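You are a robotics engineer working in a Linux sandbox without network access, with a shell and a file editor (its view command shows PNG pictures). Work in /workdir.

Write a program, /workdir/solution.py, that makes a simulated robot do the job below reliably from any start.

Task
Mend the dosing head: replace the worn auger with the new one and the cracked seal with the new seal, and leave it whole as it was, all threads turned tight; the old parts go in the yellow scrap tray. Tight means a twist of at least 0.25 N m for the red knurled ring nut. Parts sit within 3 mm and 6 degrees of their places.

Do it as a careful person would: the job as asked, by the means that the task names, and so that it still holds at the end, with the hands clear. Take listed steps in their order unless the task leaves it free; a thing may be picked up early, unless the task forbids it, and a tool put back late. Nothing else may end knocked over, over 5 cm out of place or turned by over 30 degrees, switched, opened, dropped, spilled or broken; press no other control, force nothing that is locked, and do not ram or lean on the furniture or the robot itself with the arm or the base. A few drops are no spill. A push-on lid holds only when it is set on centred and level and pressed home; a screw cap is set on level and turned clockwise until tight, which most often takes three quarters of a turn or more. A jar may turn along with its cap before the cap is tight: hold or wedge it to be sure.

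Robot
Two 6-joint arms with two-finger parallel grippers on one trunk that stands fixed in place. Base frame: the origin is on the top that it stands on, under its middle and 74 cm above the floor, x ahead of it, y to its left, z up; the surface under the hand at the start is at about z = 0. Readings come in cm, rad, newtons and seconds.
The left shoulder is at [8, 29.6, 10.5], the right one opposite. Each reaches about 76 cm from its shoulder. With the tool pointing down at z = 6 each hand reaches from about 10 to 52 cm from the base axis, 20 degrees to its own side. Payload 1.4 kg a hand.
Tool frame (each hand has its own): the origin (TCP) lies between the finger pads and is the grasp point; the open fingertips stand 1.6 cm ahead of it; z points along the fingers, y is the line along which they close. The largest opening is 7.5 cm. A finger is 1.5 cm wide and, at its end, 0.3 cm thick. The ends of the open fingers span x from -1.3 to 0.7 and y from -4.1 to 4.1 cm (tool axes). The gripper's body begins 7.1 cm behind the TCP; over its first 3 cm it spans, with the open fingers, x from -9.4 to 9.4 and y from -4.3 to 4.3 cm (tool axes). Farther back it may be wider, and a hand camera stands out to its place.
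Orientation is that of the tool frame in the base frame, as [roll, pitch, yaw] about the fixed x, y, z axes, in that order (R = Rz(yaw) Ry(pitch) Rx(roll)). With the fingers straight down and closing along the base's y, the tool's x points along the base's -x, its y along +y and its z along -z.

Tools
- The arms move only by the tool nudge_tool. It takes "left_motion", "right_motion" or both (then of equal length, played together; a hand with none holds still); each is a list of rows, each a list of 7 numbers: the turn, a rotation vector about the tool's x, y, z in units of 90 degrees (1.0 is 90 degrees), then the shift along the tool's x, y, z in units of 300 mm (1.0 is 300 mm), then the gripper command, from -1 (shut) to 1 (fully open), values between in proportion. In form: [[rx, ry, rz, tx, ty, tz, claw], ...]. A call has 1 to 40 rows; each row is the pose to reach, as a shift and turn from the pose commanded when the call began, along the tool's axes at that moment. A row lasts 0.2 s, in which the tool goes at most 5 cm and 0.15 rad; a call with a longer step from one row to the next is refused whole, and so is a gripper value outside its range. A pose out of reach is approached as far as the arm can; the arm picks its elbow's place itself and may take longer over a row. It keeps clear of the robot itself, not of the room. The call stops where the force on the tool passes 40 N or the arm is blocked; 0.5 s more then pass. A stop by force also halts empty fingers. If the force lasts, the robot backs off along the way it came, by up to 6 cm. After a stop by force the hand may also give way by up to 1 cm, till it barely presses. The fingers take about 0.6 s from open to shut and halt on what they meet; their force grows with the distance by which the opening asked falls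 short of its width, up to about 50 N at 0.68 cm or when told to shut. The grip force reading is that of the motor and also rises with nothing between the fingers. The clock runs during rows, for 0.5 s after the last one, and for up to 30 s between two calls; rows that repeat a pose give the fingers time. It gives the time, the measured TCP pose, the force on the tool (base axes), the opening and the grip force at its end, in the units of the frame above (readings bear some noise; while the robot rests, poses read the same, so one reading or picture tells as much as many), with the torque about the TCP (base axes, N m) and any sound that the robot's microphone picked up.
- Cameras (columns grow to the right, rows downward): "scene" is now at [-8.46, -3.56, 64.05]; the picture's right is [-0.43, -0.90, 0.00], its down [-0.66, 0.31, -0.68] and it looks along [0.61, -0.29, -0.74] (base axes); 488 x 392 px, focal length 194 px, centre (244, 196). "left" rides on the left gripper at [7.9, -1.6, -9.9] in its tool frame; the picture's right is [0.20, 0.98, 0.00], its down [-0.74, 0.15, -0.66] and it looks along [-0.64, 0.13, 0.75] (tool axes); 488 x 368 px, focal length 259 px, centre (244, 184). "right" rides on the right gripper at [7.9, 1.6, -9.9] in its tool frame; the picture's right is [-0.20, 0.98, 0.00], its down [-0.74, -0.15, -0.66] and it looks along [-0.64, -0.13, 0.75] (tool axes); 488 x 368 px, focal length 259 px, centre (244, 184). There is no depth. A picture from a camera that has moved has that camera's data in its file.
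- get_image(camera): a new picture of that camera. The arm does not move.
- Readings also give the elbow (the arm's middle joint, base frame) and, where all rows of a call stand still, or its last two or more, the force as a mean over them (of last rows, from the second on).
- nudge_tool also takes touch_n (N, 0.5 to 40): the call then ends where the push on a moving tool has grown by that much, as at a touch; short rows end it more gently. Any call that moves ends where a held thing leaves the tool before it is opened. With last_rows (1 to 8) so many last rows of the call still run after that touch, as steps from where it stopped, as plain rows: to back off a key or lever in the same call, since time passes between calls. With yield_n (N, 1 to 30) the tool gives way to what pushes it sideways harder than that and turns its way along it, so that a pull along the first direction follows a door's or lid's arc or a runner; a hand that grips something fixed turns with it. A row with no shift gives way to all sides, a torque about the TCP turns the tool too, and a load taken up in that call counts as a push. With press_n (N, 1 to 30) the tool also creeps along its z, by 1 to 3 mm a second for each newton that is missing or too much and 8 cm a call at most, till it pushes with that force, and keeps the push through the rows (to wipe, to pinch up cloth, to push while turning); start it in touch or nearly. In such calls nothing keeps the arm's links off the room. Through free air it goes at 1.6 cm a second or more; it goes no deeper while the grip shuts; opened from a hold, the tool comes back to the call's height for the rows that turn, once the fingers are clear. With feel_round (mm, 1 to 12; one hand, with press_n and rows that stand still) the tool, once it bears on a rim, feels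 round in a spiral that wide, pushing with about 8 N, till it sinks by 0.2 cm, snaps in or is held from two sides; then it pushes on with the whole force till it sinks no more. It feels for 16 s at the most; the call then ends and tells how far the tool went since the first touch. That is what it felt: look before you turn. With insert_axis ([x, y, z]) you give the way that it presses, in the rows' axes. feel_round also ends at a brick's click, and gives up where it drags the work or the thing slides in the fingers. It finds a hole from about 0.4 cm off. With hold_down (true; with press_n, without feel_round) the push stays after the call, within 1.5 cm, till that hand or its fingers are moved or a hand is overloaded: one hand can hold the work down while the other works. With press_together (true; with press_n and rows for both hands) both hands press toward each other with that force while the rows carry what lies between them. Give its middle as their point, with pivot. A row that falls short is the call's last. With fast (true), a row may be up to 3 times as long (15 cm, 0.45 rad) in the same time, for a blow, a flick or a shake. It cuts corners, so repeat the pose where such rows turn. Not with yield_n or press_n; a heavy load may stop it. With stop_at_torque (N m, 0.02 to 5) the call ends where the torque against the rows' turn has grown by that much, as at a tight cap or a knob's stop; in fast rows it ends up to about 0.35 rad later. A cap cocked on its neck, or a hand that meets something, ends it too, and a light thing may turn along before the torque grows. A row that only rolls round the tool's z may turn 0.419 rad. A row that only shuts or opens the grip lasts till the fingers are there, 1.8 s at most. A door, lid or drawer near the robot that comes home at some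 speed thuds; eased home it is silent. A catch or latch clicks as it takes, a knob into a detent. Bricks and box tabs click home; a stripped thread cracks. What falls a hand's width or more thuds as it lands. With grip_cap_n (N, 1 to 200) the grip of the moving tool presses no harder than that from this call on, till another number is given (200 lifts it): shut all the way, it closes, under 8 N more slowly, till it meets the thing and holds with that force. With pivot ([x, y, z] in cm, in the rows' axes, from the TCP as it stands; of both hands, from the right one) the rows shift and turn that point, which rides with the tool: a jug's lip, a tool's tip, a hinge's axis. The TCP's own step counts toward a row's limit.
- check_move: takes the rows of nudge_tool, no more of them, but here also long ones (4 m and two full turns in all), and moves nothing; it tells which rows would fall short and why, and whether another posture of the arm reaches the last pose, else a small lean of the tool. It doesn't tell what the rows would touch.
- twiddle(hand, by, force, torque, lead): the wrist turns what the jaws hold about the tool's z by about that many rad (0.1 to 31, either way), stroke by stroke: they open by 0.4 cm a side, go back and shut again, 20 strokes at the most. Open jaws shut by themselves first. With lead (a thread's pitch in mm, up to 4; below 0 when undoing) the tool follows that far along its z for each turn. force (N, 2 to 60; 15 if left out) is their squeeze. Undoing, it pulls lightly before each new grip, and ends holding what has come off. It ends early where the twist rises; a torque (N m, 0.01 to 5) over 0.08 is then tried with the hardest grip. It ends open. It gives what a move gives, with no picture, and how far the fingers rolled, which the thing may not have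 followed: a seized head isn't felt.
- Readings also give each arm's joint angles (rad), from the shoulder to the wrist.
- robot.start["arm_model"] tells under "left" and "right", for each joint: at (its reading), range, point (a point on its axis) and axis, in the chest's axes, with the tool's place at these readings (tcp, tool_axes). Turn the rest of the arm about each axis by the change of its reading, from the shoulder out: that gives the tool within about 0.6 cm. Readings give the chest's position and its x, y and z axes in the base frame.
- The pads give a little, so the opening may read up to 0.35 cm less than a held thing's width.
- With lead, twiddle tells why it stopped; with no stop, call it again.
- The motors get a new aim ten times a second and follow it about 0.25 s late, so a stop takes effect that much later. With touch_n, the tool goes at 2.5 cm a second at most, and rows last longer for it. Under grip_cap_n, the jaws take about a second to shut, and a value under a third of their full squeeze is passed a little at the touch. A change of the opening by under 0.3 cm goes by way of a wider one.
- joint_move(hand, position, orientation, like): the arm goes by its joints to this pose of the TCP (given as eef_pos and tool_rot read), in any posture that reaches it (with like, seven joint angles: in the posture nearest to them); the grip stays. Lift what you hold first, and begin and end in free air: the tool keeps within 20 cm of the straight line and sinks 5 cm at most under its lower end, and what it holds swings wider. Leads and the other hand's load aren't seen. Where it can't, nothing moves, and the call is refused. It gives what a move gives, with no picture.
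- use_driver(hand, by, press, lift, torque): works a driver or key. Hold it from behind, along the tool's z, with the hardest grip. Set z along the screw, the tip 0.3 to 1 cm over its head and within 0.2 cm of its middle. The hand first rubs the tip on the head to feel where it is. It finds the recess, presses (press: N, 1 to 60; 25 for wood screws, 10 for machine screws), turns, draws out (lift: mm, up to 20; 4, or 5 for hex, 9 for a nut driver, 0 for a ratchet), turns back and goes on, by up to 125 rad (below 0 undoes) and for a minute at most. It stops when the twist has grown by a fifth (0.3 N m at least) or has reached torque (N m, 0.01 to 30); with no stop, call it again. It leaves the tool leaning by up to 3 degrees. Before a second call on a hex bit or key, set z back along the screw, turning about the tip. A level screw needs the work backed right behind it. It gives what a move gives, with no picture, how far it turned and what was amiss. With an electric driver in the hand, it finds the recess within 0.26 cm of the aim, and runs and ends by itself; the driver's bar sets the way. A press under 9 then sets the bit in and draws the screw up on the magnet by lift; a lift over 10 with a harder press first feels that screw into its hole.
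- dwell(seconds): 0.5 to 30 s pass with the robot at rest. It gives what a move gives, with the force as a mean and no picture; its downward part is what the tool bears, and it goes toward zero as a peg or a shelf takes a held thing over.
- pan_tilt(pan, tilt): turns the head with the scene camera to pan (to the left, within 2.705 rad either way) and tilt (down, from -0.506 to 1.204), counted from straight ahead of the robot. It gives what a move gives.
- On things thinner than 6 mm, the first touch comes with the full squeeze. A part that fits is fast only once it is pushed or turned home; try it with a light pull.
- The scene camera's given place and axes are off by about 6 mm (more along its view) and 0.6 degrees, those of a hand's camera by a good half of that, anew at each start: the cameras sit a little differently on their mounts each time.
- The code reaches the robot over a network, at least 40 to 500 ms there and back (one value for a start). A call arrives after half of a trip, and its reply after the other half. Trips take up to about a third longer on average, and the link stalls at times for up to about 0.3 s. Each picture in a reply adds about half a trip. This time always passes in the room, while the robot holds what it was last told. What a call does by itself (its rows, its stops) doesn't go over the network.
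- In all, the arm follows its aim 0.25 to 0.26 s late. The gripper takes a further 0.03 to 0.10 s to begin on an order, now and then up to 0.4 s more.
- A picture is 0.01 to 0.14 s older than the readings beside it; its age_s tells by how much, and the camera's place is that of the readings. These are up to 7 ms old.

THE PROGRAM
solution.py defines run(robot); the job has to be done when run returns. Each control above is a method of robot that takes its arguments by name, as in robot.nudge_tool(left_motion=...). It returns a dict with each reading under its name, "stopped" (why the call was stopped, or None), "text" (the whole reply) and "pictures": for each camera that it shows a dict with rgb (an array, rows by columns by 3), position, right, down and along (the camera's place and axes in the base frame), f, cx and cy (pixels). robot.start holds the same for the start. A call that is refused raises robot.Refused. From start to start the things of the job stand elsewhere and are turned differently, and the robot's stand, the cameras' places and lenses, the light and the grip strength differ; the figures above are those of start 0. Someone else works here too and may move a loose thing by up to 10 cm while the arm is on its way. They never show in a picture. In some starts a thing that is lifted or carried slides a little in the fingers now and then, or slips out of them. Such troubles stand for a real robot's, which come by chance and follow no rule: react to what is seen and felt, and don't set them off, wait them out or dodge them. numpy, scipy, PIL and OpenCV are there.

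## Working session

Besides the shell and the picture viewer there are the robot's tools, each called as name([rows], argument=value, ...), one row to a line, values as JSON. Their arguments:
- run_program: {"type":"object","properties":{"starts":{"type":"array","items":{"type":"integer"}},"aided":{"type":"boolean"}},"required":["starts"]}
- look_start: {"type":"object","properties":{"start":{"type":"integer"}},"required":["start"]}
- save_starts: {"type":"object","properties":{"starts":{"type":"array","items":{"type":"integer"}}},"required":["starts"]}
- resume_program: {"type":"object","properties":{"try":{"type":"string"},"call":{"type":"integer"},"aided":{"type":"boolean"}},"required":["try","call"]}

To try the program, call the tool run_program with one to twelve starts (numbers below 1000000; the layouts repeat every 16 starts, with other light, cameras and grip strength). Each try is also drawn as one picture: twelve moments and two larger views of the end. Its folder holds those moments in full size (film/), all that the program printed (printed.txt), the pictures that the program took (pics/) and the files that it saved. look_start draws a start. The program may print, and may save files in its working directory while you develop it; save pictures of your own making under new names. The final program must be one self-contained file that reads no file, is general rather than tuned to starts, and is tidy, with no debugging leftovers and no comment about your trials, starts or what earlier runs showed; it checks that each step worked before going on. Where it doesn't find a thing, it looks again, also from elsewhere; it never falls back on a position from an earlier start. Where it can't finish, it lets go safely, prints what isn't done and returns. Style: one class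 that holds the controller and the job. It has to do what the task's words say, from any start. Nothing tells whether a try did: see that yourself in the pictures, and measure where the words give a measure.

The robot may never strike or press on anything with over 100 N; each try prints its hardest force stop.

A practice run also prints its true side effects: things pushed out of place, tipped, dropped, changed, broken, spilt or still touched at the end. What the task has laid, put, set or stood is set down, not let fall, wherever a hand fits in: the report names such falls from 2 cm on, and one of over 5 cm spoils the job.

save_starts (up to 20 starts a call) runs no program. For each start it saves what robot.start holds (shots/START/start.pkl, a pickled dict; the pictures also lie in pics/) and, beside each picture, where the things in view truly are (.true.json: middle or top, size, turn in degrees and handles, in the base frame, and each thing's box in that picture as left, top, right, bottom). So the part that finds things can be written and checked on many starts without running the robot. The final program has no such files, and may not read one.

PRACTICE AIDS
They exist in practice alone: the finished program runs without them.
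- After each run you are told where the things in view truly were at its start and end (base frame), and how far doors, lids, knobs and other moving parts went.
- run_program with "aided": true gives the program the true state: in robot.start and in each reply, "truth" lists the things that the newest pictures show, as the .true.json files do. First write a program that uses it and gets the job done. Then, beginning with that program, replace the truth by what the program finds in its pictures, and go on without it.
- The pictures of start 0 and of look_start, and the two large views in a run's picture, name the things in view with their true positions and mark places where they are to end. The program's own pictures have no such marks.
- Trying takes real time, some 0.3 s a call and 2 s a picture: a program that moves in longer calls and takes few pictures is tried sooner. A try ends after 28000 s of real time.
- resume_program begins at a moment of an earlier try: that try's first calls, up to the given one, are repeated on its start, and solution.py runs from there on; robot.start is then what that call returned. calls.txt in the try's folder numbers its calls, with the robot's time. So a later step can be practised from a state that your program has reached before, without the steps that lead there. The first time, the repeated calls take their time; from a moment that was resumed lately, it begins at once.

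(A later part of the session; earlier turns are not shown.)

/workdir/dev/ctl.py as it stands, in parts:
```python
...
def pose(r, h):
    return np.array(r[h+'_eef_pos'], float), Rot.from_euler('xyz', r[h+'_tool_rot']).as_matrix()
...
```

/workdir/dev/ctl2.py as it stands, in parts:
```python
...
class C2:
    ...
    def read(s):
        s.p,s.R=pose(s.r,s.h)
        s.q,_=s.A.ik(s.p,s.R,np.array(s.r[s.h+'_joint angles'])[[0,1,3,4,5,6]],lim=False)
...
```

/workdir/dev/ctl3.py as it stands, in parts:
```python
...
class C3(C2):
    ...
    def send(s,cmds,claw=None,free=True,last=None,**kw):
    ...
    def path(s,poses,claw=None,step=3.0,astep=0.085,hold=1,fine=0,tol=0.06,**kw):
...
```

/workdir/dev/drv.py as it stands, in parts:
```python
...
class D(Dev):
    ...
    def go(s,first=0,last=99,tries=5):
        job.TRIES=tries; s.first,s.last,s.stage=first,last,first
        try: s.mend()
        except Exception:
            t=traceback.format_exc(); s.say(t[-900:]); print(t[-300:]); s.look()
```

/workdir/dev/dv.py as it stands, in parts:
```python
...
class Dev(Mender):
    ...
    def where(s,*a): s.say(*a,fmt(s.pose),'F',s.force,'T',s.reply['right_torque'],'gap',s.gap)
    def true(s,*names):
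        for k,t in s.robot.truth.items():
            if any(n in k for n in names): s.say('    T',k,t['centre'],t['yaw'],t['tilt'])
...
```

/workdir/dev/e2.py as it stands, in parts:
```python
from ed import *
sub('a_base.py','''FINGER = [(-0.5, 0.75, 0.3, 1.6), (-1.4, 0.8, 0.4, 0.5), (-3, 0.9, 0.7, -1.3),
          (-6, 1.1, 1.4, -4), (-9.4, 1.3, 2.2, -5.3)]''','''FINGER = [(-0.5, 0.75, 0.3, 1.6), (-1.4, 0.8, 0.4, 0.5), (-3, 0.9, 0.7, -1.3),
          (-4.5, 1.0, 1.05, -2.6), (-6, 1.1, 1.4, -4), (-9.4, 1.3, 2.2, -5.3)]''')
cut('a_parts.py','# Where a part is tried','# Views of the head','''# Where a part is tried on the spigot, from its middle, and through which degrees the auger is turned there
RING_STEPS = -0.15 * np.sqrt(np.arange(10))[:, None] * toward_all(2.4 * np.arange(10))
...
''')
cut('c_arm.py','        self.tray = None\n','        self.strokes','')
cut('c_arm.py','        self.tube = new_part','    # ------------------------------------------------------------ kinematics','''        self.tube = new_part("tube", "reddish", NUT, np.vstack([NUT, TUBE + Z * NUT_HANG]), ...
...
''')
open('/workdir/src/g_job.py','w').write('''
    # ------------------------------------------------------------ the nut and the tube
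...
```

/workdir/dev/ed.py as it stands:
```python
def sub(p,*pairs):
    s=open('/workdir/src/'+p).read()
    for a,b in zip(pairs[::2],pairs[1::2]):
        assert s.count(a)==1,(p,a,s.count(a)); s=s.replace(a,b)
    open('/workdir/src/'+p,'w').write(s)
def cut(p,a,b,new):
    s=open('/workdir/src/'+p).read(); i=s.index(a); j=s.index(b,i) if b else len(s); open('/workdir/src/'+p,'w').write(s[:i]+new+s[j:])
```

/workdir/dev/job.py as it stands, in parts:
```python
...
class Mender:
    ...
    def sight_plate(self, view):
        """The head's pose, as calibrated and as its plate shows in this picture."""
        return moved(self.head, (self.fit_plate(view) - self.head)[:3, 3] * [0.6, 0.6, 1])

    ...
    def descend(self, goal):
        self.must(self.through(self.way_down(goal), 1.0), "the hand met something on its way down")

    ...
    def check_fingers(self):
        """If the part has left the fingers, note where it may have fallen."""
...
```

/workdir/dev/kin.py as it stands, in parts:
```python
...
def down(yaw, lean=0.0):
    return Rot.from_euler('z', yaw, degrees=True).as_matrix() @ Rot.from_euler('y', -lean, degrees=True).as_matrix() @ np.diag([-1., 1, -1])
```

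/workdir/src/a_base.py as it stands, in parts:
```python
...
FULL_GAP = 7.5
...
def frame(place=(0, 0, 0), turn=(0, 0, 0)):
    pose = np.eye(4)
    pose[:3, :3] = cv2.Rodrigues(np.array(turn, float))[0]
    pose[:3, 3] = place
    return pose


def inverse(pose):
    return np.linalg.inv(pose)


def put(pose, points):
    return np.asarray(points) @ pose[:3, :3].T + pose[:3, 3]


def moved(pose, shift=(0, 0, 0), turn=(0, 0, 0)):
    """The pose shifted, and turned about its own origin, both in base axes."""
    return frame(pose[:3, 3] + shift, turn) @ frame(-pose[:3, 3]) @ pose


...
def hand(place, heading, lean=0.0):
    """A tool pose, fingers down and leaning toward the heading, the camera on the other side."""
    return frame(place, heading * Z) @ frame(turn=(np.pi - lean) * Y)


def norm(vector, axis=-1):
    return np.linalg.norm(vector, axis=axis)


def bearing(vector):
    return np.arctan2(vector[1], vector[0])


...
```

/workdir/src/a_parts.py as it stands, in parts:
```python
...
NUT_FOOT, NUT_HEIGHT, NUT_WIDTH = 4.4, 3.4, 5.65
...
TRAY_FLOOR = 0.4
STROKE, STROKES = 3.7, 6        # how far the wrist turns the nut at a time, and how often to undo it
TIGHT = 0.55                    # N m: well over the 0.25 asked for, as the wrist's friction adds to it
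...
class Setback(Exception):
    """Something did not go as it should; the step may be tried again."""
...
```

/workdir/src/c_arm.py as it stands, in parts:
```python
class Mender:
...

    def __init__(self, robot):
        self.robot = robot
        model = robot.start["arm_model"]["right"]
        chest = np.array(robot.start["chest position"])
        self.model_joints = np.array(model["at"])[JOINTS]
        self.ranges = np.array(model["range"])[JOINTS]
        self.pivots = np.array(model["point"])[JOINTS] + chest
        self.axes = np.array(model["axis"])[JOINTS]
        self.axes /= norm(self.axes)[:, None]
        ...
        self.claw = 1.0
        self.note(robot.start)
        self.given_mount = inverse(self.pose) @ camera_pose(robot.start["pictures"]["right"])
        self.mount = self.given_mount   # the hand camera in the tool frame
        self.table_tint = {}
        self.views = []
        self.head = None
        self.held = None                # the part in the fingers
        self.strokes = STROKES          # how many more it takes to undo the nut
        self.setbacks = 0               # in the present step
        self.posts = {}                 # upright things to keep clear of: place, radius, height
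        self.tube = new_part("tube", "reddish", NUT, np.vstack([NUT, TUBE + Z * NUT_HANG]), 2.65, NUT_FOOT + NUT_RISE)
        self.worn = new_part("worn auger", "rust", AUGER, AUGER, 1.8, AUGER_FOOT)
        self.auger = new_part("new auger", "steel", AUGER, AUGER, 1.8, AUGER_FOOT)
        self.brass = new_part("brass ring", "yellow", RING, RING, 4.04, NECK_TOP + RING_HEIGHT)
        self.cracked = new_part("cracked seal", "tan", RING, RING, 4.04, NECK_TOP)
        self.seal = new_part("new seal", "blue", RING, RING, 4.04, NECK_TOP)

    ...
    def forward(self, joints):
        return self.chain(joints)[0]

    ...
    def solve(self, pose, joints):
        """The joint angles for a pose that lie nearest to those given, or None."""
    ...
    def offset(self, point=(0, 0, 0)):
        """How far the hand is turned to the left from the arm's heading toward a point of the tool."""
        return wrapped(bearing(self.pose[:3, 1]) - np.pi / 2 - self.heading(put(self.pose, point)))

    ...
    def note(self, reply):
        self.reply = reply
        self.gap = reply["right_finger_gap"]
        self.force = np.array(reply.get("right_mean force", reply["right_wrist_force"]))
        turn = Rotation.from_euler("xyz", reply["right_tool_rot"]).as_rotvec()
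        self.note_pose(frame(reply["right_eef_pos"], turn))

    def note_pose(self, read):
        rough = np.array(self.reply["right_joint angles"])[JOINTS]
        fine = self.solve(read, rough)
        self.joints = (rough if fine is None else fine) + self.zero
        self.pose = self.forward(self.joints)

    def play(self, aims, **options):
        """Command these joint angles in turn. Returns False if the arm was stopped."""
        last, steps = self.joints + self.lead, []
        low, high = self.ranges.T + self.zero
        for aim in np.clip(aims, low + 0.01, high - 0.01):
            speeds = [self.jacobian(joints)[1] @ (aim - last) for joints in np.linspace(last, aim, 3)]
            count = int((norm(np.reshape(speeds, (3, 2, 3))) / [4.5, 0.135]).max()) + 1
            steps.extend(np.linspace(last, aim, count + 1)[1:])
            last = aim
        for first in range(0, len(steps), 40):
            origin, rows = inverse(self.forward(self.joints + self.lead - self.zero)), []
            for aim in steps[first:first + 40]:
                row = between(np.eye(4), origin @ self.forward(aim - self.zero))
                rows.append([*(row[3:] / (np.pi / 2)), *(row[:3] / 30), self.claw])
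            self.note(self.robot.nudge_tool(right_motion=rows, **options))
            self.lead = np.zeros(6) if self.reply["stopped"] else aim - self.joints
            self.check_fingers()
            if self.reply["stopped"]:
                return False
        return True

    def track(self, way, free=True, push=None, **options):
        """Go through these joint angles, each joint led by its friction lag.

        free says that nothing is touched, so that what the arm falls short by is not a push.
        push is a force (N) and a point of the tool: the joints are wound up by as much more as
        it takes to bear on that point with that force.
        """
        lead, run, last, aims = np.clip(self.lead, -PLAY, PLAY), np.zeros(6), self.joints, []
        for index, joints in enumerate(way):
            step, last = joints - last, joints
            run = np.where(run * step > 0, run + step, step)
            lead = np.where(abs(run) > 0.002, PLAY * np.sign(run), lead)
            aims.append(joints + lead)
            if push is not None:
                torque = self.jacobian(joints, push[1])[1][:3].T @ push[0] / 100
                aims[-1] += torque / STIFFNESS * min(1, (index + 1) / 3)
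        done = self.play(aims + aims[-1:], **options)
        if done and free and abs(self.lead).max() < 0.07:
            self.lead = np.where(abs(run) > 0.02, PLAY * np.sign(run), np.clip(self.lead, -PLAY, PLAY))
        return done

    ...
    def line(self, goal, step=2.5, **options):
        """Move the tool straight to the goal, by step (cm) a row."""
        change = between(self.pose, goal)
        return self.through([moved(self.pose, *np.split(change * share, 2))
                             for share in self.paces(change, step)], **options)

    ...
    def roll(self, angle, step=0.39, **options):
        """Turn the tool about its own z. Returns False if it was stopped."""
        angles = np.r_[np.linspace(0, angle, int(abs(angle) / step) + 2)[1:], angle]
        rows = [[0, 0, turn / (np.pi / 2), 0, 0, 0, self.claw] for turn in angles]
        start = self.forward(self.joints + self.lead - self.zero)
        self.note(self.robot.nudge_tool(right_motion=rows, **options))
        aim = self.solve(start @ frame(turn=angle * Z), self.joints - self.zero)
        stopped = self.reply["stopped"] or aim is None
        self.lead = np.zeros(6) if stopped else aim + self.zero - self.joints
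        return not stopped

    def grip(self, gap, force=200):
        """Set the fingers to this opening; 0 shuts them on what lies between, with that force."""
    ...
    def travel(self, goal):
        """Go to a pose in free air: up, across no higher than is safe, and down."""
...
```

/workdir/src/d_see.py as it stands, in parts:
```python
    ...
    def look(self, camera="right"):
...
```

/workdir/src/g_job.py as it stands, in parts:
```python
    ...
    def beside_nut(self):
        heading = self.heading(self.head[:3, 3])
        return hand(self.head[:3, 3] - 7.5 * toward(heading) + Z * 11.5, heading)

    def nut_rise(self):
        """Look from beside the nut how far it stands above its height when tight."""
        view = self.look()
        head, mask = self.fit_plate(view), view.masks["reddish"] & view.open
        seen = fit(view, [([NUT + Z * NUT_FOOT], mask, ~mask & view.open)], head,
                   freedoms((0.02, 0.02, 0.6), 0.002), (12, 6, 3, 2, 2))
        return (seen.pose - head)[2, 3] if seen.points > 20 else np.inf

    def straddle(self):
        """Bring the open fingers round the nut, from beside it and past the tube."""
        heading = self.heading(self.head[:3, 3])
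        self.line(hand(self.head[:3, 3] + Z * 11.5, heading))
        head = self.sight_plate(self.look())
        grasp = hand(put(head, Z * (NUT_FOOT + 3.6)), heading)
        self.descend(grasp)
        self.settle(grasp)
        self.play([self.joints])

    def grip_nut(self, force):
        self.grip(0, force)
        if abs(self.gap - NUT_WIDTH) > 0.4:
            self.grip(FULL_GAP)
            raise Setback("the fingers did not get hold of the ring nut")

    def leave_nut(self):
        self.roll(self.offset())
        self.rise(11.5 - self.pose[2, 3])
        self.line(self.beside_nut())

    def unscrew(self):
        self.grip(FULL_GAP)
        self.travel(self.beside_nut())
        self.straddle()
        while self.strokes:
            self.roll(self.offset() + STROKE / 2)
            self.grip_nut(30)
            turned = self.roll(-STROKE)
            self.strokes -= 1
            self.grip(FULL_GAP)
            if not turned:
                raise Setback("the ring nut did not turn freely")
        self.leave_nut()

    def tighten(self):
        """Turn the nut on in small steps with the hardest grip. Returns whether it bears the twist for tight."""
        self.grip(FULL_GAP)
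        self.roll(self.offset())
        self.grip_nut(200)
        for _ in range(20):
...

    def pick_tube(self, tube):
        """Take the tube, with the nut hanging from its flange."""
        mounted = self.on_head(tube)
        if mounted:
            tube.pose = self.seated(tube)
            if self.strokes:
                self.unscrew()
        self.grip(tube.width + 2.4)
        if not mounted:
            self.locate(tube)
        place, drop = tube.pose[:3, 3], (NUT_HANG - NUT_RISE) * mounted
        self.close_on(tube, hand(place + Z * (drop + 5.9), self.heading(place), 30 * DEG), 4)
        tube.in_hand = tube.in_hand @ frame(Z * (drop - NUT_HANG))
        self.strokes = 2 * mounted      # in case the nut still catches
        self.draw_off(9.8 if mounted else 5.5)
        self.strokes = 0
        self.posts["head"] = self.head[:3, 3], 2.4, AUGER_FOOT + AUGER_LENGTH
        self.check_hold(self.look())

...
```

```bash
cd /workdir; cat src/d_see.py src/e_find.py; cat dev/ed.py
```

```text
    # ------------------------------------------------------------ sight

    def look(self, camera="right"):
        picture = self.robot.get_image(camera=camera)["pictures"][camera]
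        view = SimpleNamespace(rgb=picture["rgb"].astype(np.float32), focal=picture["f"],
                               centre=np.array([picture["cx"], picture["cy"]]),
                               pose=camera_pose(picture), camera=camera, gap=self.gap)
        if camera == "right":
            self.note_pose(view.pose @ inverse(self.given_mount))
            view.reading = self.joints - self.zero
            view.pose = self.pose @ self.mount
        self.classify(view)
        self.views.append(view)
        return view

    def classify(self, view):
        """Add to a view the masks of the materials, of the ground and of what the hand leaves open."""
        camera, (red, blue) = view.camera, tints(view.rgb)
        if camera not in self.table_tint:
            green = (red < -0.08) & (blue < -0.05) & (red + blue < -0.25)
            self.table_tint[camera] = np.median(red[green]), np.median(blue[green])
        view.masks = colours(red - self.table_tint[camera][0], blue - self.table_tint[camera][1])
        view.ground = view.masks["table"].copy()
        if self.head is not None:
            on_plate = silhouette(view, [box(7.9, 6.4, 0, 0.8)], self.head) > 0
            view.ground |= on_plate & (red < self.table_tint[camera][0] + 0.05)
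        view.bare = cv2.erode(np.uint8(view.ground), np.ones((5, 5)))
        view.ground |= view.masks["yellow"] & ~view.masks["rust"] & ~view.masks["tan"]     # the tray
        view.light = np.log(view.rgb.mean(2) + 6)
        view.open = np.ones(red.shape, bool)
        if camera == "right":
            gripper = [finger(-1, view.gap), finger(1, view.gap), box(2, 9, -9, -7.1)]
            hidden = silhouette(view, gripper, view.pose @ inverse(self.mount))
            view.open = cv2.dilate(hidden, np.ones((3, 3))) == 0

    def match(self, view, inside, outside, level, core, rim, headings):
        """How well each place on a level shows a shape of one mask within a rim of another.

        core and rim are masks over a pattern's own coordinates. Returns the places, and at each
        the best score and its heading.
        """
        places = CELLS + self.base + Z * level
        pixels = project(view, places)
        inner, outer = sample(inside, pixels), sample(outside, pixels)
        x, y = np.meshgrid(*[np.arange(-10, 10.01, CELL)] * 2)
        scores = []
        for heading in headings:
            along, across = x * np.cos(heading) + y * np.sin(heading), y * np.cos(heading) - x * np.sin(heading)
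            kernels = [np.float32(shape(along, across)) for shape in (core, rim)]
            scores.append(np.prod([cv2.filter2D(image, -1, kernel / kernel.sum())
                                   for image, kernel in zip((inner, outer), kernels)], 0))
        return places, np.max(scores, 0), np.asarray(headings)[np.argmax(scores, 0)]

    def find_head(self):
        """Find the head's blue plate with the scene camera, moving the arm if it is in the way."""
        def within(x, y):
            return lambda along, across: (abs(along) < x) & (abs(across) < y)

        for heading in (None, -30 * DEG, 60 * DEG):
            if heading is not None:
                self.stand_off(heading)
            view = self.look("scene")
            places, scores, headings = self.match(
                view, view.masks["plate"], view.masks["table"], 0.8,
                lambda *at: within(7.4, 5.9)(*at) & ~within(4.6, 3.9)(*at),
                lambda *at: within(9, 7.5)(*at) & ~within(7.8, 6.3)(*at), np.arange(0, 180, 5) * DEG)
            best = np.unravel_index(scores.argmax(), scores.shape)
            if scores[best] > 0.25:
                self.head = frame(places[best] * [1, 1, 0], headings[best] * Z)
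                self.posts["head"] = self.head[:3, 3], 3.2, TUBE_FOOT + TUBE_LENGTH
                return
        raise Setback("the dosing head was not found")

    def sight_head(self, view, rough):
        """Fit the closed head in a picture, allowing for an arm that is not yet calibrated."""
        start, masks = self.head, view.masks
        if rough:
            nut = project(view, put(start, Z * (NUT_FOOT + NUT_HEIGHT / 2)))
            _, _, sizes, middles = cv2.connectedComponentsWithStats(np.uint8(masks["red"]))
            blob = np.argmin(norm(middles - nut)[1:] + 1000 * (sizes[1:, 4] < 900)) + 1
            start = moved(start, np.subtract(*on_level(view, [middles[blob], nut], NUT_FOOT + 2)))
        shapes = [([PLATE], masks["plate"], masks["table"]),
                  ([NUT + Z * NUT_FOOT], masks["red"], ~masks["red"] & (view.rgb.max(2) > 60))]
        return fit(view, shapes, start, freedoms(2.0, 0.1), (16, 10, 6, 3, 2, 2))

    def calibrate(self):
        """Find the joints' zeros, the hand camera's true mount and the head's place."""
        sightings, first_guess = [], self.head
        for offset, lean, distance, height in SURVEY:
            heading = self.heading(self.head[:3, 3]) + offset * DEG
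            place = self.head[:3, 3] - distance * toward(heading) + Z * height
            joints = self.raised(hand(place, heading, lean * DEG), height)
            if joints is None:
                continue
            self.travel(self.forward(joints))
            view = self.look()
            seen = self.sight_head(view, rough=not sightings)
            if seen.points > 110:
                doubt = 0.5 * seen.doubt + np.diag([0.08] * 3 + [0.003] * 3) ** 2
                sightings.append((view, inverse(view.pose) @ seen.pose,
                                  np.linalg.inv(np.linalg.cholesky(doubt))))
                self.adjust(sightings, first_guess)
        if len(sightings) < 4:
            raise Setback("the hand camera did not get enough good views of the head")
        for view in self.views:
            self.classify(view)
        motor = lattice((-0.7, 0, 0.7), (7, 8, 9), [2.5])
        sides = [self.head, self.head @ frame(turn=np.pi * Z)]
        self.head = min(sides, key=lambda head: sum(
            sample(view.bare, project(view, put(head, motor))[None]).sum() for view in self.views))

    def adjust(self, sightings, first_guess):
        """Fit the zeros, the mount and the head to the sightings and to the fingertips' pixels."""
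        doubts = np.r_[0.01, 0.02, 0.02, 0.03, 0.03, 0.06, [0.4] * 3, [0.007] * 3, 1.0, 1.0, 0.1]
        views = [view for view, _, _ in sightings]
        tips = np.array([[0.75, side * (self.gap / 2 + 0.155), 1.58] for side in (-1, 1)])
        eye = SimpleNamespace(pose=self.mount, focal=views[0].focal, centre=views[0].centre)
        tip_pixels = [fingertip(views, guess) for guess in project(eye, tips)] if len(views) > 3 else None

        def model(amounts):
            zero, shift, turn, place, heading = np.split(amounts * doubts, [6, 9, 12, 14])
            return (zero, moved(self.given_mount, shift, turn),
                    moved(first_guess, np.r_[place, 0], heading * Z))

        def misses(amounts):
            zero, eye.pose, head = model(amounts)
            parts = [weights @ between(head, self.forward(view.reading + zero) @ eye.pose @ seen)
                     for view, seen, weights in sightings]
            if tip_pixels is not None:
                parts.append((project(eye, tips) - tip_pixels).ravel() / 0.6)
            return np.concatenate(parts + [amounts])

        zero, self.mount, self.head = model(
            least_squares(misses, np.zeros(len(doubts)), loss="soft_l1", f_scale=2.5).x)
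        self.joints = self.joints - self.zero + zero
        self.pose, self.zero = self.forward(self.joints), zero
        self.posts["head"] = self.head[:3, 3], *self.posts["head"][1:]
        for view in self.views:
            if view.camera == "right":
                view.pose = self.forward(view.reading + zero) @ self.mount

    # ------------------------------------------------------------ room on the table

    def fixed_height(self, points, margin=0.0):
        """The height of the head's plate, block or motor at each point, 0 beside them."""
        x, y, _ = np.moveaxis(put(inverse(self.head), points), -1, 0)
        return np.max([top * ((x > x0 - margin) & (x < x1 + margin) & (y > y0 - margin) & (y < y1 + margin))
                       for x0, x1, y0, y1, top in FIXED], 0)

    def blocked(self, points):
        """Which points may lie in something: no picture shows bare ground behind or under them."""
        column = points[..., None, :] * [[1, 1, share] for share in (0, 0.3, 0.6, 1)]
        flat = column.reshape(len(points), -1, 3)
        bare = np.max([sample(view.bare, project(view, flat)) for view in self.views[-14:]], 0)
        fixed = self.fixed_height(points, 0.3)
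        taken = np.where(fixed > 1, False, bare.reshape(column.shape[:-1]).max(-1) < 0.9)
        taken |= points[..., 2] < self.fixed_height(points) + 0.3 * (fixed > 1) * fixed
        for place, radius, height in self.posts.values():
            taken |= (norm((points - place)[..., :2]) < radius) & (points[..., 2] < height)
        return taken

    def roomiest(self, choices):
        """Of (cost, opening, tool poses) choices, the cheapest that is in reach and leaves room for the hand.

        Returns its opening and its first pose. After setbacks it asks for more room and varies.
        """
        points = np.array([np.vstack([put(pose, hand_points(gap + 0.4 + 0.3 * self.setbacks)) for pose in poses])
                           for _, gap, poses in choices])
        crowding = (self.blocked(points) * np.interp(points[..., 2], [3, 12], [1, 0.05])).sum(1)
        variety = 0.4 * self.setbacks * np.random.default_rng(self.setbacks).random(len(choices))
        for index in np.argsort(crowding + variety + [choice[0] for choice in choices]):
            _, gap, poses = choices[index]
            if all(self.posture(moved(pose, Z * up)) is not None for pose in poses for up in (3, 0)):
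                return gap, poses[0]
        raise Setback("there is no grip within reach")

    def free_spots(self, off_head):
        """Places within easy reach that have bare table round them, the best first."""
        places = (CELLS + self.base)[::2, ::2]
        bare = ~self.blocked(places + Z * 0.3) & (self.fixed_height(places) == 0)
        room = cv2.distanceTransform(np.uint8(bare), cv2.DIST_L2, 5)[::3, ::3] * 2 * CELL
        places = places[::3, ::3]
        reach, off = norm(places - self.base), norm(places - self.head[:3, 3])
        good = (reach > 23) & (reach < 42) & (off > off_head) & (room > 3.5)
        if not good.any():
            raise Setback("there is no free place on the table")
        return places[good][np.argsort((0.05 * (reach + off) - np.minimum(room, 7))[good])]

    def find_tray(self):
        """The middle of the scrap tray's floor, and the heading of its long sides."""
        if self.setbacks:
            self.stand_off()
        view = self.look("scene")
        places = CELLS + self.base + Z * 2.5
        yellow = np.uint8(sample(view.masks["yellow"], project(view, places)) > 0.5)
        patches = cv2.findContours(cv2.dilate(yellow, np.ones((3, 3))), cv2.RETR_EXTERNAL, cv2.CHAIN_APPROX_SIMPLE)[0]
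        for middle, sides, angle in map(cv2.minAreaRect, patches):
            if 11 < min(sides) * CELL < 18 and 14 < max(sides) * CELL < 22:
                place = places[round(middle[1]), round(middle[0])] * [1, 1, 0] + Z * TRAY_FLOOR
                return place, (angle + 90 * (sides[1] > sides[0])) * DEG
        raise Setback("the scrap tray is not in view")

    # ------------------------------------------------------------ finding the parts

    def look_at(self, place, offset=0.0, distance=9.0):
        """Point the fingers at a place from some way off and take a picture."""
        for farther, turn, lean in lattice((0, 4, 8, 12), (offset, 0), (0, 10, -10, 20, -20, 30, 40, 50, 60)):
            pose = hand(place, self.heading(place) + turn, lean * DEG) @ frame(-Z * (distance + farther))
            if self.posture(pose) is not None and self.is_clear(put(pose, hand_points(self.gap))):
                self.travel(pose)
                break
        return self.look()

    def sight(self, view, part, start, shift=0.4, turn=0.02):
        """Fit a part in a picture near its start pose. Returns its pose, or None."""
        if part.marks is AUGER:
            middle, heading = put(start, Z * AUGER_LENGTH / 2), bearing(start[:3, 2])
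            middle[2] = self.fixed_height(middle) + AUGER_RADIUS + 0.15
            score, pose = max((fit_auger(view, part.colour, lying(middle, heading + flip),
                                         freedoms((0.5, 0.5, 0.15), 0.12)[:, [0, 1, 2, 5]]) for flip in (0, np.pi)),
                              key=lambda seen: seen[0])
            return pose if score > 0.5 else None
        mask = view.masks[part.colour] & view.open
        shapes = [([part.marks], mask, ~mask & view.open)]
        seen = fit(view, shapes, start, freedoms(shift, np.multiply(turn, [1, 1, 0]), start[:3, :3]),
                   (12, 6, 3, 2, 2))
        return seen.pose if seen.points > 25 and seen.share > 0.3 else None

    def spots(self, view, part):
        """The poses that the patches of a part's colour and size in a picture suggest."""
        if part.marks is AUGER:
            return self.auger_spots(view, part)
        count, labels, boxes, middles = cv2.connectedComponentsWithStats(
            np.uint8(view.masks[part.colour] & view.open))
        poses = []
        for label in np.nonzero(boxes[1:, 4] > 25)[0] + 1:
            middle = part.marks[:, 2].mean()
            place = on_level(view, middles[label], middle)
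            for _ in range(2):
                place = on_level(view, middles[label], middle + self.fixed_height(place))
            pose = frame(place - Z * middle)
            size = boxes[label, 4] / (silhouette(view, [part.marks], pose).sum() + 1)
            if (0.25 < size < 1.4 and 12 < norm(place - self.base) < 64
                    and share_round(view, labels == label, view.ground, 3) > 0.3):
                poses.append(pose)
        return poses

    def auger_spots(self, view, part):
        places = (CELLS + self.base)[::2, ::2]
        places = places + Z * (AUGER_RADIUS + self.fixed_height(places))[..., None]
        pixels = project(view, places)
        places = places[(sample(view.masks[part.colour] & view.open, pixels) > 0.5) & (places[..., 2] < 2)
                        & (sample(cv2.blur(np.float32(view.ground), (31, 31)), pixels) > 0.2)]
        if len(places) == 0:
            return []
        headings = np.arange(0, 360, 12) * DEG
        scores = np.array([likeness(view, part.colour, places, np.tile(toward(heading), (len(places), 1)))
                           for heading in headings])
        heading, place = np.unravel_index(scores.argmax(), scores.shape)
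        pose = self.sight(view, part, lying(places[place], headings[heading]))
        return [] if pose is None else [pose]

    def guesses(self, part):
        """Where a part may be: where it was last, where the pictures suggest, then all over the table."""
        if part.pose is not None:
            yield part.pose
        for view in self.views[:-15:-1]:
            yield from self.spots(view, part)
        for reach, heading, offset in SEARCH:
            yield from self.spots(self.look_at(self.base + reach * toward(heading * DEG), offset * DEG, 17), part)
            if heading < -30:
                yield from self.spots(self.look("scene"), part)

    def locate(self, part):
        """Look closely wherever a part may be, till it is found. Returns the picture that shows it."""
        tried = []
        for first in self.guesses(part):
            pending = [first]
            while pending:
                guess = pending.pop()
                place = middle_of(part, guess)
                if any(norm(place - other) < 3 for other in tried):
                    continue
                tried.append(place)
                view = self.look_at(place, (0, 35, -35)[self.setbacks % 3] * DEG)
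                pending += self.spots(view, part)
                for start in [guess] + [pose for pose in pending if norm(middle_of(part, pose) - place) < 4]:
                    pose = self.sight(view, part, start, (0.6, 0.6, 0.2))
                    if pose is not None:
                        part.pose = pose
                        return view
        raise Setback(f"the {part.name} was not found")

    def fit_plate(self, view):
        seen = fit(view, [([PLATE], view.masks["plate"], view.masks["table"])], self.head,
                   freedoms(0.2, 0.006), (5, 3, 2, 2))
        return seen.pose if seen.points > 40 else self.head

    def sight_plate(self, view):
        """The head's pose, as calibrated and as its plate shows in this picture."""
        return moved(self.head, (self.fit_plate(view) - self.head)[:3, 3] * [0.6, 0.6, 1])

    def sight_stack(self, view):
        """The head's pose, as the brass ring on it shows in this picture."""
        mask, along = view.masks["yellow"], bearing(view.pose[:3, 2])
        seen = fit(view, [([RING + Z * self.brass.seat], mask, ~mask)], self.head,
                   freedoms((0.06, 0.3, 0.3), 0.001, frame(turn=along * Z)[:3, :3]), (12, 6, 3, 2, 2))
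        return seen.pose if seen.points > 30 else self.head

    def on_head(self, part):
        return part.pose is not None and norm((part.pose - self.head)[:2, 3]) < 1.2 and part.pose[2, 2] > 0.9

    def seated(self, part):
        return self.head @ frame(Z * part.seat)
def sub(p,*pairs):
    s=open('/workdir/src/'+p).read()
    for a,b in zip(pairs[::2],pairs[1::2]):
        assert s.count(a)==1,(p,a,s.count(a)); s=s.replace(a,b)
    open('/workdir/src/'+p,'w').write(s)
def cut(p,a,b,new):
    s=open('/workdir/src/'+p).read(); i=s.index(a); j=s.index(b,i) if b else len(s); open('/workdir/src/'+p,'w').write(s[:i]+new+s[j:])
```

```bash
cd /workdir/dev; cp -r ../src ../src_038; python - <<'E'
from ed import *
sub('d_see.py','''            self.note_pose(view.pose @ inverse(self.given_mount))
''','''            aim = self.joints + self.lead
            self.note_pose(view.pose @ inverse(self.given_mount))
            self.lead = aim - self.joints
''')
sub('c_arm.py','''    def play(self, aims, **options):
''','''    def send(self, rows, **options):
        """Run the rows. Returns False if the arm was stopped; it is then at rest and aims where it is."""
        self.note(self.robot.nudge_tool(right_motion=rows, **options))
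        stopped = self.reply["stopped"]
        if stopped:
            self.note({**self.robot.dwell(seconds=0.5), "stopped": stopped})
        return not stopped

    def play(self, aims, **options):
''','''            self.note(self.robot.nudge_tool(right_motion=rows, **options))
            self.lead = np.zeros(6) if self.reply["stopped"] else aim - self.joints
            self.check_fingers()
            if self.reply["stopped"]:
                return False
''','''            done = self.send(rows, **options)
            self.lead = (aim - self.joints) * done
            self.check_fingers()
            if not done:
                return False
''','''        if done and free and abs(self.lead).max() < 0.07:
''','''        if done and free and (abs(self.lead).max() < 0.07 or norm(self.force) < 6):
''','''        start = self.forward(self.joints + self.lead - self.zero)
        self.note(self.robot.nudge_tool(right_motion=rows, **options))
        aim = self.solve(start @ frame(turn=angle * Z), self.joints - self.zero)
        stopped = self.reply["stopped"] or aim is None
        self.lead = np.zeros(6) if stopped else aim + self.zero - self.joints
        return not stopped
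''','''        goal = self.forward(self.joints + self.lead - self.zero) @ frame(turn=angle * Z)
        aim = self.solve(goal, self.joints - self.zero) if self.send(rows, **options) else None
        self.lead = np.zeros(6) if aim is None else aim + self.zero - self.joints
        return aim is not None
''')
sub('a_parts.py','''    def __init__''','''    def __init__''') if 0 else None
cut('g_job.py','    def straddle(self):','    def pick_tube(self','''    def straddle(self):
        """Bring the open fingers round the nut, from beside it and past the tube. Returns the place to grip."""
        heading = self.heading(self.head[:3, 3])
        self.line(hand(self.head[:3, 3] + Z * 11.5, heading))
        place = put(self.sight_plate(self.look()), Z * (NUT_FOOT + 3.6))
        self.descend(hand(place, heading))
        return place

    def upright(self, place):
        """The pose with the fingers straight down at a place, and the hand turned as it is."""
        return hand(place, bearing(self.pose[:3, 1]) - np.pi / 2)

    def grip_nut(self, place, offset, force):
        """Centre the open fingers, so that they don't drag the nut, turn to that offset and grip."""
        self.grip(FULL_GAP)
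        self.play([self.solve(self.upright(place), self.joints)])
        self.roll(self.offset() - offset)
        self.grip(0, force)
        if abs(self.gap - NUT_WIDTH) > 0.4:
            self.grip(FULL_GAP)
            raise Setback("the fingers did not get hold of the ring nut")

    def leave_nut(self, place):
        self.grip(FULL_GAP)
        self.line(self.upright(place + Z * 3.5), 1.5)
        self.roll(self.offset())
        self.line(self.beside_nut())

    def unscrew(self):
        """Undo the nut with a light pull on it, till it comes up off its thread, and leave it resting there."""
        self.grip(FULL_GAP)
        self.travel(self.beside_nut())
        place = self.straddle()
        for _ in range(STROKES):
            self.grip_nut(place, -STROKE / 2, 30)
            level = self.pose[2, 3]
            self.line(moved(self.pose, Z), free=False)
            if self.pose[2, 3] < level + 0.6 and not self.roll(-STROKE):
                break
            if self.pose[2, 3] >= level + 0.6:
                self.line(moved(self.pose, Z * (level + 0.15 - self.pose[2, 3])), 0.4)
                return self.leave_nut(place)
        self.leave_nut(place)
        raise Setback("the ring nut did not come loose")

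    def tighten(self, place):
        """Turn the nut on in small steps with the hardest grip. Returns whether it bears the twist for tight."""
        self.grip_nut(place, 0, 200)
        for _ in range(20):
            self.roll(0.02)
            if self.reply["right_torque"][2] > TIGHT:
                return True
        return False

    def screw_down(self):
        """Run the nut down with a light grip that may slip, tighten it, and look whether it is down."""
        place = self.straddle()
        for _ in range(STROKES):
            self.grip_nut(place, STROKE / 2, 10)
            tight = not self.roll(STROKE, 0.16, stop_at_torque=0.15) and self.tighten(place)
            if tight:
                break
        self.leave_nut(place)
        if not tight or self.nut_rise() > 0.25:
            raise Setback("the ring nut did not come down tight")

''')
sub('g_job.py','''            if self.strokes:
                self.unscrew()
''','''            self.unscrew()
''','''        self.strokes = 2 * mounted      # in case the nut still catches
''','','''        self.strokes = 0
''','')
sub('c_arm.py','''        self.strokes = STROKES          # how many more it takes to undo the nut
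''','')
sub('a_parts.py' if 'STROKE, STROKES' in open('../src/a_parts.py').read() else 'a_base.py','''STROKE, STROKES = 3.7, 6        # how far the wrist turns the nut at a time, and how often to undo it''','''STROKE, STROKES = 3.7, 14       # how far the wrist turns the nut at a time, and how often at the most''')
E
cd ..; sh dev/build.sh; cat > solution.py <<'E'
import sys; sys.path.insert(0, '/workdir/dev')
from drv import *
class E(D):
    def grip_nut(s,place,*a):
        s.where('before'); s.look(); s.true('nut')
        super().grip_nut(place,*a); s.where('gripped'); s.look(); s.true('nut')
    def leave_nut(s,p):
        s.where('leave'); s.look(); s.true('nut'); super().leave_nut(p); s.look(); s.true('nut')
def run(robot):
    m=E(robot); m.go(0,2,2)
E
```

```text
(no output)
```

run_program(starts=[44,45,41], aided=true)

```text
start 44: the program ran to its end; ended at 153 s after 105 calls; force stops 0; side effects: none; picture: runs/039_start44/film.png
truly, at the start (base frame, cm): new seal middle [48.1, -41.9, 0.4], turned 60.0 degrees; dosing tube middle [33.6, -20.2, 10.4], turned -45.0 degrees; new auger middle [31.5, -26.0, 1.8], turned -145.0 degrees; red knurled ring nut middle [33.6, -20.2, 6.1], turned -45.0 degrees; yellow scrap tray top [18.7, -4.6, 0.4], turned -45.0 degrees; nail brush middle [38.9, 29.0, 1.7], turned -53.0 degrees; auger holder middle [49.5, -28.3, 1.3], turned -45.0 degrees; torch middle [26.2, 38.9, 2.2], turned -31.0 degrees; leaflet middle [60.9, -6.5, 13.3], turned -49.0 degrees; yellow scrap tray middle [18.7, -4.6, 1.8], turned -45.0 degrees
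truly, at the end (base frame, cm): new seal middle [48.1, -41.9, 0.4], turned 60.0 degrees; brass backing ring middle [33.6, -20.1, 6.4], turned -45.0 degrees; dosing tube middle [30.5, -35.5, 3.6], turned -77.0 degrees; new auger middle [31.5, -26.0, 1.8], turned -145.0 degrees; red knurled ring nut middle [30.5, -35.4, 1.7], turned -36.0 degrees; worn auger middle [33.6, -20.2, 9.5], turned -45.0 degrees; yellow scrap tray top [18.7, -4.6, 0.4], turned -45.0 degrees; nail brush middle [38.9, 29.0, 1.7], turned -53.0 degrees; torch middle [26.2, 38.9, 2.2], turned -31.0 degrees; auger holder middle [49.5, -28.3, 1.3], turned -45.0 degrees; yellow scrap tray middle [18.7, -4.6, 1.8], turned -45.0 degrees; leaflet middle [60.9, -6.5, 13.3], turned -49.0 degrees
The dosing head is mended.

start 45: the program ran to its end; ended at 191 s after 137 calls; force stops 0; side effects: none; picture: runs/039_start45/film.png
truly, at the start (base frame, cm): new seal middle [32.2, -37.9, 0.4], turned 27.0 degrees; dosing tube middle [33.6, -20.2, 10.4], turned -45.0 degrees; new auger middle [44.8, -37.2, 1.0], turned 135.0 degrees; red knurled ring nut middle [33.6, -20.2, 6.1], turned -45.0 degrees; yellow scrap tray top [18.7, -4.6, 0.4], turned -45.0 degrees; nail brush middle [38.9, 29.0, 1.7], turned -53.0 degrees; auger holder middle [49.5, -28.3, 1.3], turned -45.0 degrees; torch middle [26.2, 38.9, 2.2], turned -31.0 degrees; leaflet middle [55.1, -5.7, 13.3], turned -30.0 degrees; yellow scrap tray middle [18.7, -4.6, 1.8], turned -45.0 degrees
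truly, at the end (base frame, cm): new seal middle [32.2, -37.9, 0.4], turned 27.0 degrees; brass backing ring middle [33.6, -20.2, 6.4], turned -45.0 degrees; dosing tube middle [40.4, -33.7, 3.6], turned -70.0 degrees; new auger middle [44.8, -37.2, 1.0], turned 135.0 degrees; red knurled ring nut middle [40.3, -33.7, 1.7], turned 80.0 degrees; worn auger middle [33.6, -20.2, 9.5], turned -45.0 degrees; yellow scrap tray top [18.7, -4.6, 0.4], turned -45.0 degrees; nail brush middle [38.9, 29.0, 1.7], turned -53.0 degrees; torch middle [26.2, 38.9, 2.2], turned -31.0 degrees; leaflet middle [55.1, -5.7, 13.3], turned -30.0 degrees; auger holder middle [49.5, -28.3, 1.3], turned -45.0 degrees; yellow scrap tray middle [18.7, -4.6, 1.8], turned -45.0 degrees
Trying to take off the ring nut and the tube: the tube would not come off
The dosing head is mended.

start 41: the program ran to its end; ended at 165 s after 114 calls; force stops 0; side effects: none; picture: runs/039_start41/film.png
truly, at the start (base frame, cm): new seal middle [56.3, -35.6, 0.4], turned 76.0 degrees; dosing tube middle [33.6, -20.2, 10.4], turned -45.0 degrees; new auger middle [47.1, -17.4, 1.0], turned 147.0 degrees; red knurled ring nut middle [33.6, -20.2, 6.1], turned -45.0 degrees; yellow scrap tray top [18.7, -4.6, 0.4], turned -45.0 degrees; nail brush middle [38.9, 29.0, 1.7], turned -53.0 degrees; auger holder middle [49.5, -28.3, 1.3], turned -45.0 degrees; torch middle [26.2, 38.9, 2.2], turned -31.0 degrees; leaflet middle [61.1, -5.1, 13.3], turned -49.0 degrees; yellow scrap tray middle [18.7, -4.6, 1.8], turned -45.0 degrees
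truly, at the end (base frame, cm): new seal middle [56.3, -35.6, 0.4], turned 76.0 degrees; brass backing ring middle [33.6, -20.2, 6.4], turned -44.0 degrees; dosing tube middle [32.9, -36.0, 3.6], turned -75.0 degrees; new auger middle [47.1, -17.4, 1.0], turned 147.0 degrees; red knurled ring nut middle [32.9, -36.0, 1.7], turned 27.0 degrees; worn auger middle [33.6, -20.2, 9.5], turned -45.0 degrees; yellow scrap tray top [18.7, -4.6, 0.4], turned -45.0 degrees; nail brush middle [38.9, 29.0, 1.7], turned -53.0 degrees; torch middle [26.2, 38.9, 2.2], turned -31.0 degrees; auger holder middle [49.5, -28.3, 1.3], turned -45.0 degrees; leaflet middle [61.1, -5.1, 13.3], turned -49.0 degrees; yellow scrap tray middle [18.7, -4.6, 1.8], turned -45.0 degrees
The dosing head is mended.
```

```bash
cd /workdir; for s in 44 45 41; do echo == $s; cat runs/039_start$s/dev.txt | sed 's/|z [^>]*>/>/; s/red knurled ring nut//; s/ F \[[^]]*\] T \[[^]]*\]//; s/[0-9]* [0-9]*s     T  \[[0-9.]*, [-0-9.]*,/nut/' | awk '{printf "%s", $0; if ($0 ~ /^nut/ && prev !~ /before/) printf "\n"; else printf " ; "; prev=$0}' | cut -c1-250; done
```

```text
== 44
15 26s head <33.70 -20.59 0.00> ; 15 26s SAVED 1 ; 19 36s sight_plate -> <33.56 -20.67 0.19> ; 20 38s before <33.82 -20.59 8.17> gap 7.49 ; nut 6.1] -45.0 0 ; 26 44s gripped <33.73 -19.94 7.94> gap 5.72 ; nut 6.1] -47.0 0
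29 48s before <34.09 -20.84 8.45> gap 5.71 ; nut 6.2] 165.0 0 ; 36 56s gripped <33.70 -20.44 7.91> gap 5.76 ; nut 6.2] 127.0 0
39 60s before <33.94 -20.64 8.34> gap 5.75 ; nut 6.3] -24.0 0 ; 46 69s gripped <33.76 -20.37 7.94> gap 5.7 ; nut 6.3] -47.0 0
49 73s before <33.98 -20.63 8.37> gap 5.69 ; nut 6.4] 163.0 0 ; 56 81s gripped <33.70 -20.38 7.90> gap 5.73 ; nut 6.4] 133.0 0
59 85s before <33.95 -20.67 8.32> gap 5.74 ; nut 6.5] -16.0 0 ; 66 94s gripped <33.71 -20.39 7.94> gap 5.71 ; nut 6.5] -43.0 0
69 98s before <33.95 -20.70 8.32> gap 5.65 ; nut 6.6] 167.0 0 ; 76 106s gripped <33.71 -20.39 7.90> gap 5.75 ; nut 6.6] 148.0 0
80 112s leave <33.99 -20.65 8.14> gap 5.75 ; nut 6.7] -2.0 0
nut 6.7] -2.0 0
93 132s grip <33.68 -20.62 12.69> gap 2.63 ; 96 136s hold True <4.07 -0.00 7.20> -> <3.90 0.02 7.20|z -0.50 -0.00 -0.87|x@-113> ; 101 147s touch 3 [0.22 0.06 0.14] ; 101 147s let go tube <30.51 -35.93 5.92> gap 2.62 ; 104 151s SAVED 2 ; 105 153s SAVE
== 45
15 25s head <33.06 -20.70 0.00> ; 15 25s SAVED 1 ; 19 35s sight_plate -> <32.87 -20.73 0.19> ; 20 37s before <33.10 -20.89 8.17> gap 7.5 ; nut 6.1] -45.0 0 ; 26 43s gripped <32.98 -19.87 7.90> gap 5.73 ; nut 6.1] -47.0 0
30 48s leave <33.54 -21.07 8.41> gap 5.66 ; nut 6.2] 167.0 0
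nut 6.2] 167.0 0
42 65s grip <33.03 -20.70 12.37> gap 2.66 ; 44 68s let go tube <32.96 -20.68 12.57> gap 2.65 ; 46 71s SETBACK Setback the tube would not come off ['pick_tube', 'draw_off'] ; 52 80s sight_plate -> <32.90 -20.75 0.19> ; 53 82s before <32.93 -20.71 8.23
62 92s before <33.56 -21.07 8.55> gap 5.68 ; nut 6.3] 10.0 0 ; 69 100s gripped <32.94 -20.49 7.96> gap 5.71 ; nut 6.3] -38.0 0
72 104s before <33.32 -20.76 8.43> gap 5.71 ; nut 6.4] 168.0 0 ; 79 112s gripped <32.92 -20.44 7.96> gap 5.76 ; nut 6.4] 125.0 0
82 116s before <33.39 -20.84 8.41> gap 5.77 ; nut 6.5] -27.0 0 ; 89 124s gripped <32.92 -20.44 7.97> gap 5.8 ; nut 6.5] -73.0 0
92 128s before <33.38 -20.82 8.40> gap 5.74 ; nut 6.6] 137.0 0 ; 99 136s gripped <32.90 -20.45 7.94> gap 5.65 ; nut 6.6] 96.0 0
102 140s before <33.33 -20.78 8.34> gap 5.67 ; nut 6.7] -57.0 0 ; 109 148s gripped <32.93 -20.52 7.99> gap 5.75 ; nut 6.6] -101.0 0
113 154s leave <33.28 -20.75 8.13> gap 5.73 ; nut 6.7] 108.0 0
nut 6.7] 108.0 0
125 169s grip <33.20 -20.86 13.00> gap 2.64 ; 128 174s hold True <4.43 0.00 7.15> -> <4.22 0.05 7.15|z -0.51 0.00 -0.86|x@-113> ; 133 184s touch 3 [0.29 0.13 0.31] ; 133 184s let go tube <39.77 -34.43 6.22> gap 2.62 ; 136 188s SAVED 2 ; 137 191s SAVE
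== 41
15 27s head <34.18 -20.13 0.00> ; 15 27s SAVED 1 ; 19 36s sight_plate -> <34.05 -20.19 0.23> ; 20 38s before <34.47 -20.30 8.10> gap 7.53 ; nut 6.1] -45.0 0 ; 26 45s gripped <34.20 -19.73 8.10> gap 5.74 ; nut 6.1] -47.0 0
29 49s before <34.55 -20.20 8.59> gap 5.68 ; nut 6.2] 165.0 0 ; 36 58s gripped <34.17 -20.34 8.27> gap 5.75 ; nut 6.2] 107.0 0
39 62s before <34.33 -19.94 8.65> gap 5.69 ; nut 6.3] -43.0 0 ; 46 70s gripped <34.18 -20.24 8.12> gap 5.66 ; nut 6.3] -87.0 0
49 74s before <34.39 -20.04 8.44> gap 5.66 ; nut 6.4] 123.0 0 ; 56 83s gripped <34.24 -20.31 8.24> gap 5.7 ; nut 6.3] 74.0 0
59 87s before <34.29 -19.97 8.56> gap 5.66 ; nut 6.5] -78.0 0 ; 66 95s gripped <34.22 -20.26 8.25> gap 5.69 ; nut 6.4] -110.0 0
69 99s before <34.38 -20.03 8.63> gap 5.7 ; nut 6.6] 100.0 0 ; 76 108s gripped <34.18 -20.30 8.25> gap 5.67 ; nut 6.5] 45.0 0
79 112s before <34.37 -20.03 8.59> gap 5.68 ; nut 6.6] -104.0 0 ; 86 120s gripped <34.22 -20.26 8.22> gap 5.69 ; nut 6.6] -149.0 0
90 126s leave <34.39 -19.95 8.50> gap 5.68 ; nut 6.8] 60.0 2
nut 6.7] 60.0 0
101 142s grip <34.01 -20.38 12.79> gap 2.63 ; 104 146s hold True <4.07 -0.00 7.20> -> <3.96 0.01 7.20|z -0.50 -0.00 -0.86|x@-114> ; 110 159s touch 4 [ 0.26 -0.    0.1 ] ; 110 159s let go tube <33.55 -35.98 5.91> gap 2.63 ; 113 162s SAVED 2 ; 114 165s
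```

```bash
cd /workdir; for s in 44 45 41; do echo == $s; grep "gap 5\.[5-9]" runs/039_start$s/moves.txt | python -c "
import sys,re
for l in sys.stdin:
    n=re.findall(r'-?\d+\.?\d*',l); print(f'{n[0]}: z {n[4]} Fz {n[10]} |',end=' ')
print()"; done
```

```text
== 44
26: z 7.68 Fz 0.67 | 28: z 7.72 Fz -12.0 | 29: z 8.08 Fz -8.3 | 31: z 8.05 Fz -2.6 | 36: z 7.65 Fz 0.12 | 38: z 7.73 Fz -11.7 | 39: z 7.98 Fz -6.6 | 41: z 7.93 Fz -2.4 | 46: z 7.68 Fz 0.75 | 48: z 7.76 Fz -11.0 | 49: z 8.0 Fz -6.3 | 51: z 7.97 Fz -4.0 | 56: z 7.64 Fz 0.71 | 58: z 7.72 Fz -11.8 | 59: z 7.95 Fz -7.1 | 61: z 7.92 Fz -3.7 | 66: z 7.68 Fz 0.25 | 68: z 7.76 Fz -10.9 | 69: z 7.95 Fz -6.9 | 71: z 7.92 Fz -4.9 | 76: z 7.64 Fz -0.06 | 78: z 7.71 Fz -11.8 | 79: z 9.0 Fz -1.0 | 80: z 7.77 Fz 5.7 | 
== 45
26: z 7.76 Fz 1.04 | 28: z 7.85 Fz -13.1 | 29: z 8.29 Fz -5.3 | 30: z 8.14 Fz 6.5 | 59: z 7.8 Fz 0.46 | 61: z 7.87 Fz -12.0 | 62: z 8.28 Fz -5.6 | 64: z 8.24 Fz -3.2 | 69: z 7.83 Fz 0.23 | 71: z 7.87 Fz -10.3 | 72: z 8.17 Fz -6.5 | 74: z 8.12 Fz -3.9 | 79: z 7.83 Fz 0.46 | 81: z 7.89 Fz -12.6 | 82: z 8.15 Fz -6.3 | 84: z 8.09 Fz -3.4 | 89: z 7.84 Fz 0.75 | 91: z 7.92 Fz -11.8 | 92: z 8.14 Fz -7.3 | 94: z 8.09 Fz -4.7 | 99: z 7.81 Fz 0.52 | 101: z 7.88 Fz -10.7 | 102: z 8.08 Fz -5.9 | 104: z 8.03 Fz -3.2 | 109: z 7.86 Fz 0.32 | 111: z 7.94 Fz -11.3 | 112: z 9.14 Fz -0.4 | 113: z 7.87 Fz 5.0 | 115: z 7.87 Fz 5.4 | 
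== 41
26: z 7.57 Fz 0.13 | 28: z 7.66 Fz -10.4 | 29: z 8.39 Fz -3.6 | 31: z 8.39 Fz -1.5 | 36: z 7.74 Fz 0.17 | 38: z 7.84 Fz -11.6 | 39: z 8.41 Fz -3.3 | 41: z 8.4 Fz 0.0 | 46: z 7.6 Fz 0.01 | 48: z 7.65 Fz -11.4 | 49: z 8.21 Fz -3.7 | 51: z 8.21 Fz -1.2 | 56: z 7.72 Fz -0.19 | 58: z 7.77 Fz -10.3 | 59: z 8.33 Fz -4.3 | 61: z 8.33 Fz -2.5 | 66: z 7.73 Fz 0.4 | 68: z 7.86 Fz -11.9 | 69: z 8.4 Fz -3.9 | 71: z 8.39 Fz -0.5 | 76: z 7.72 Fz 0.17 | 78: z 7.77 Fz -11.4 | 79: z 8.35 Fz -4.1 | 81: z 8.33 Fz -1.1 | 86: z 7.69 Fz 0.23 | 88: z 7.8 Fz -12.4 | 89: z 8.78 Fz -0.6 | 90: z 8.27 Fz 3.3 | 
```

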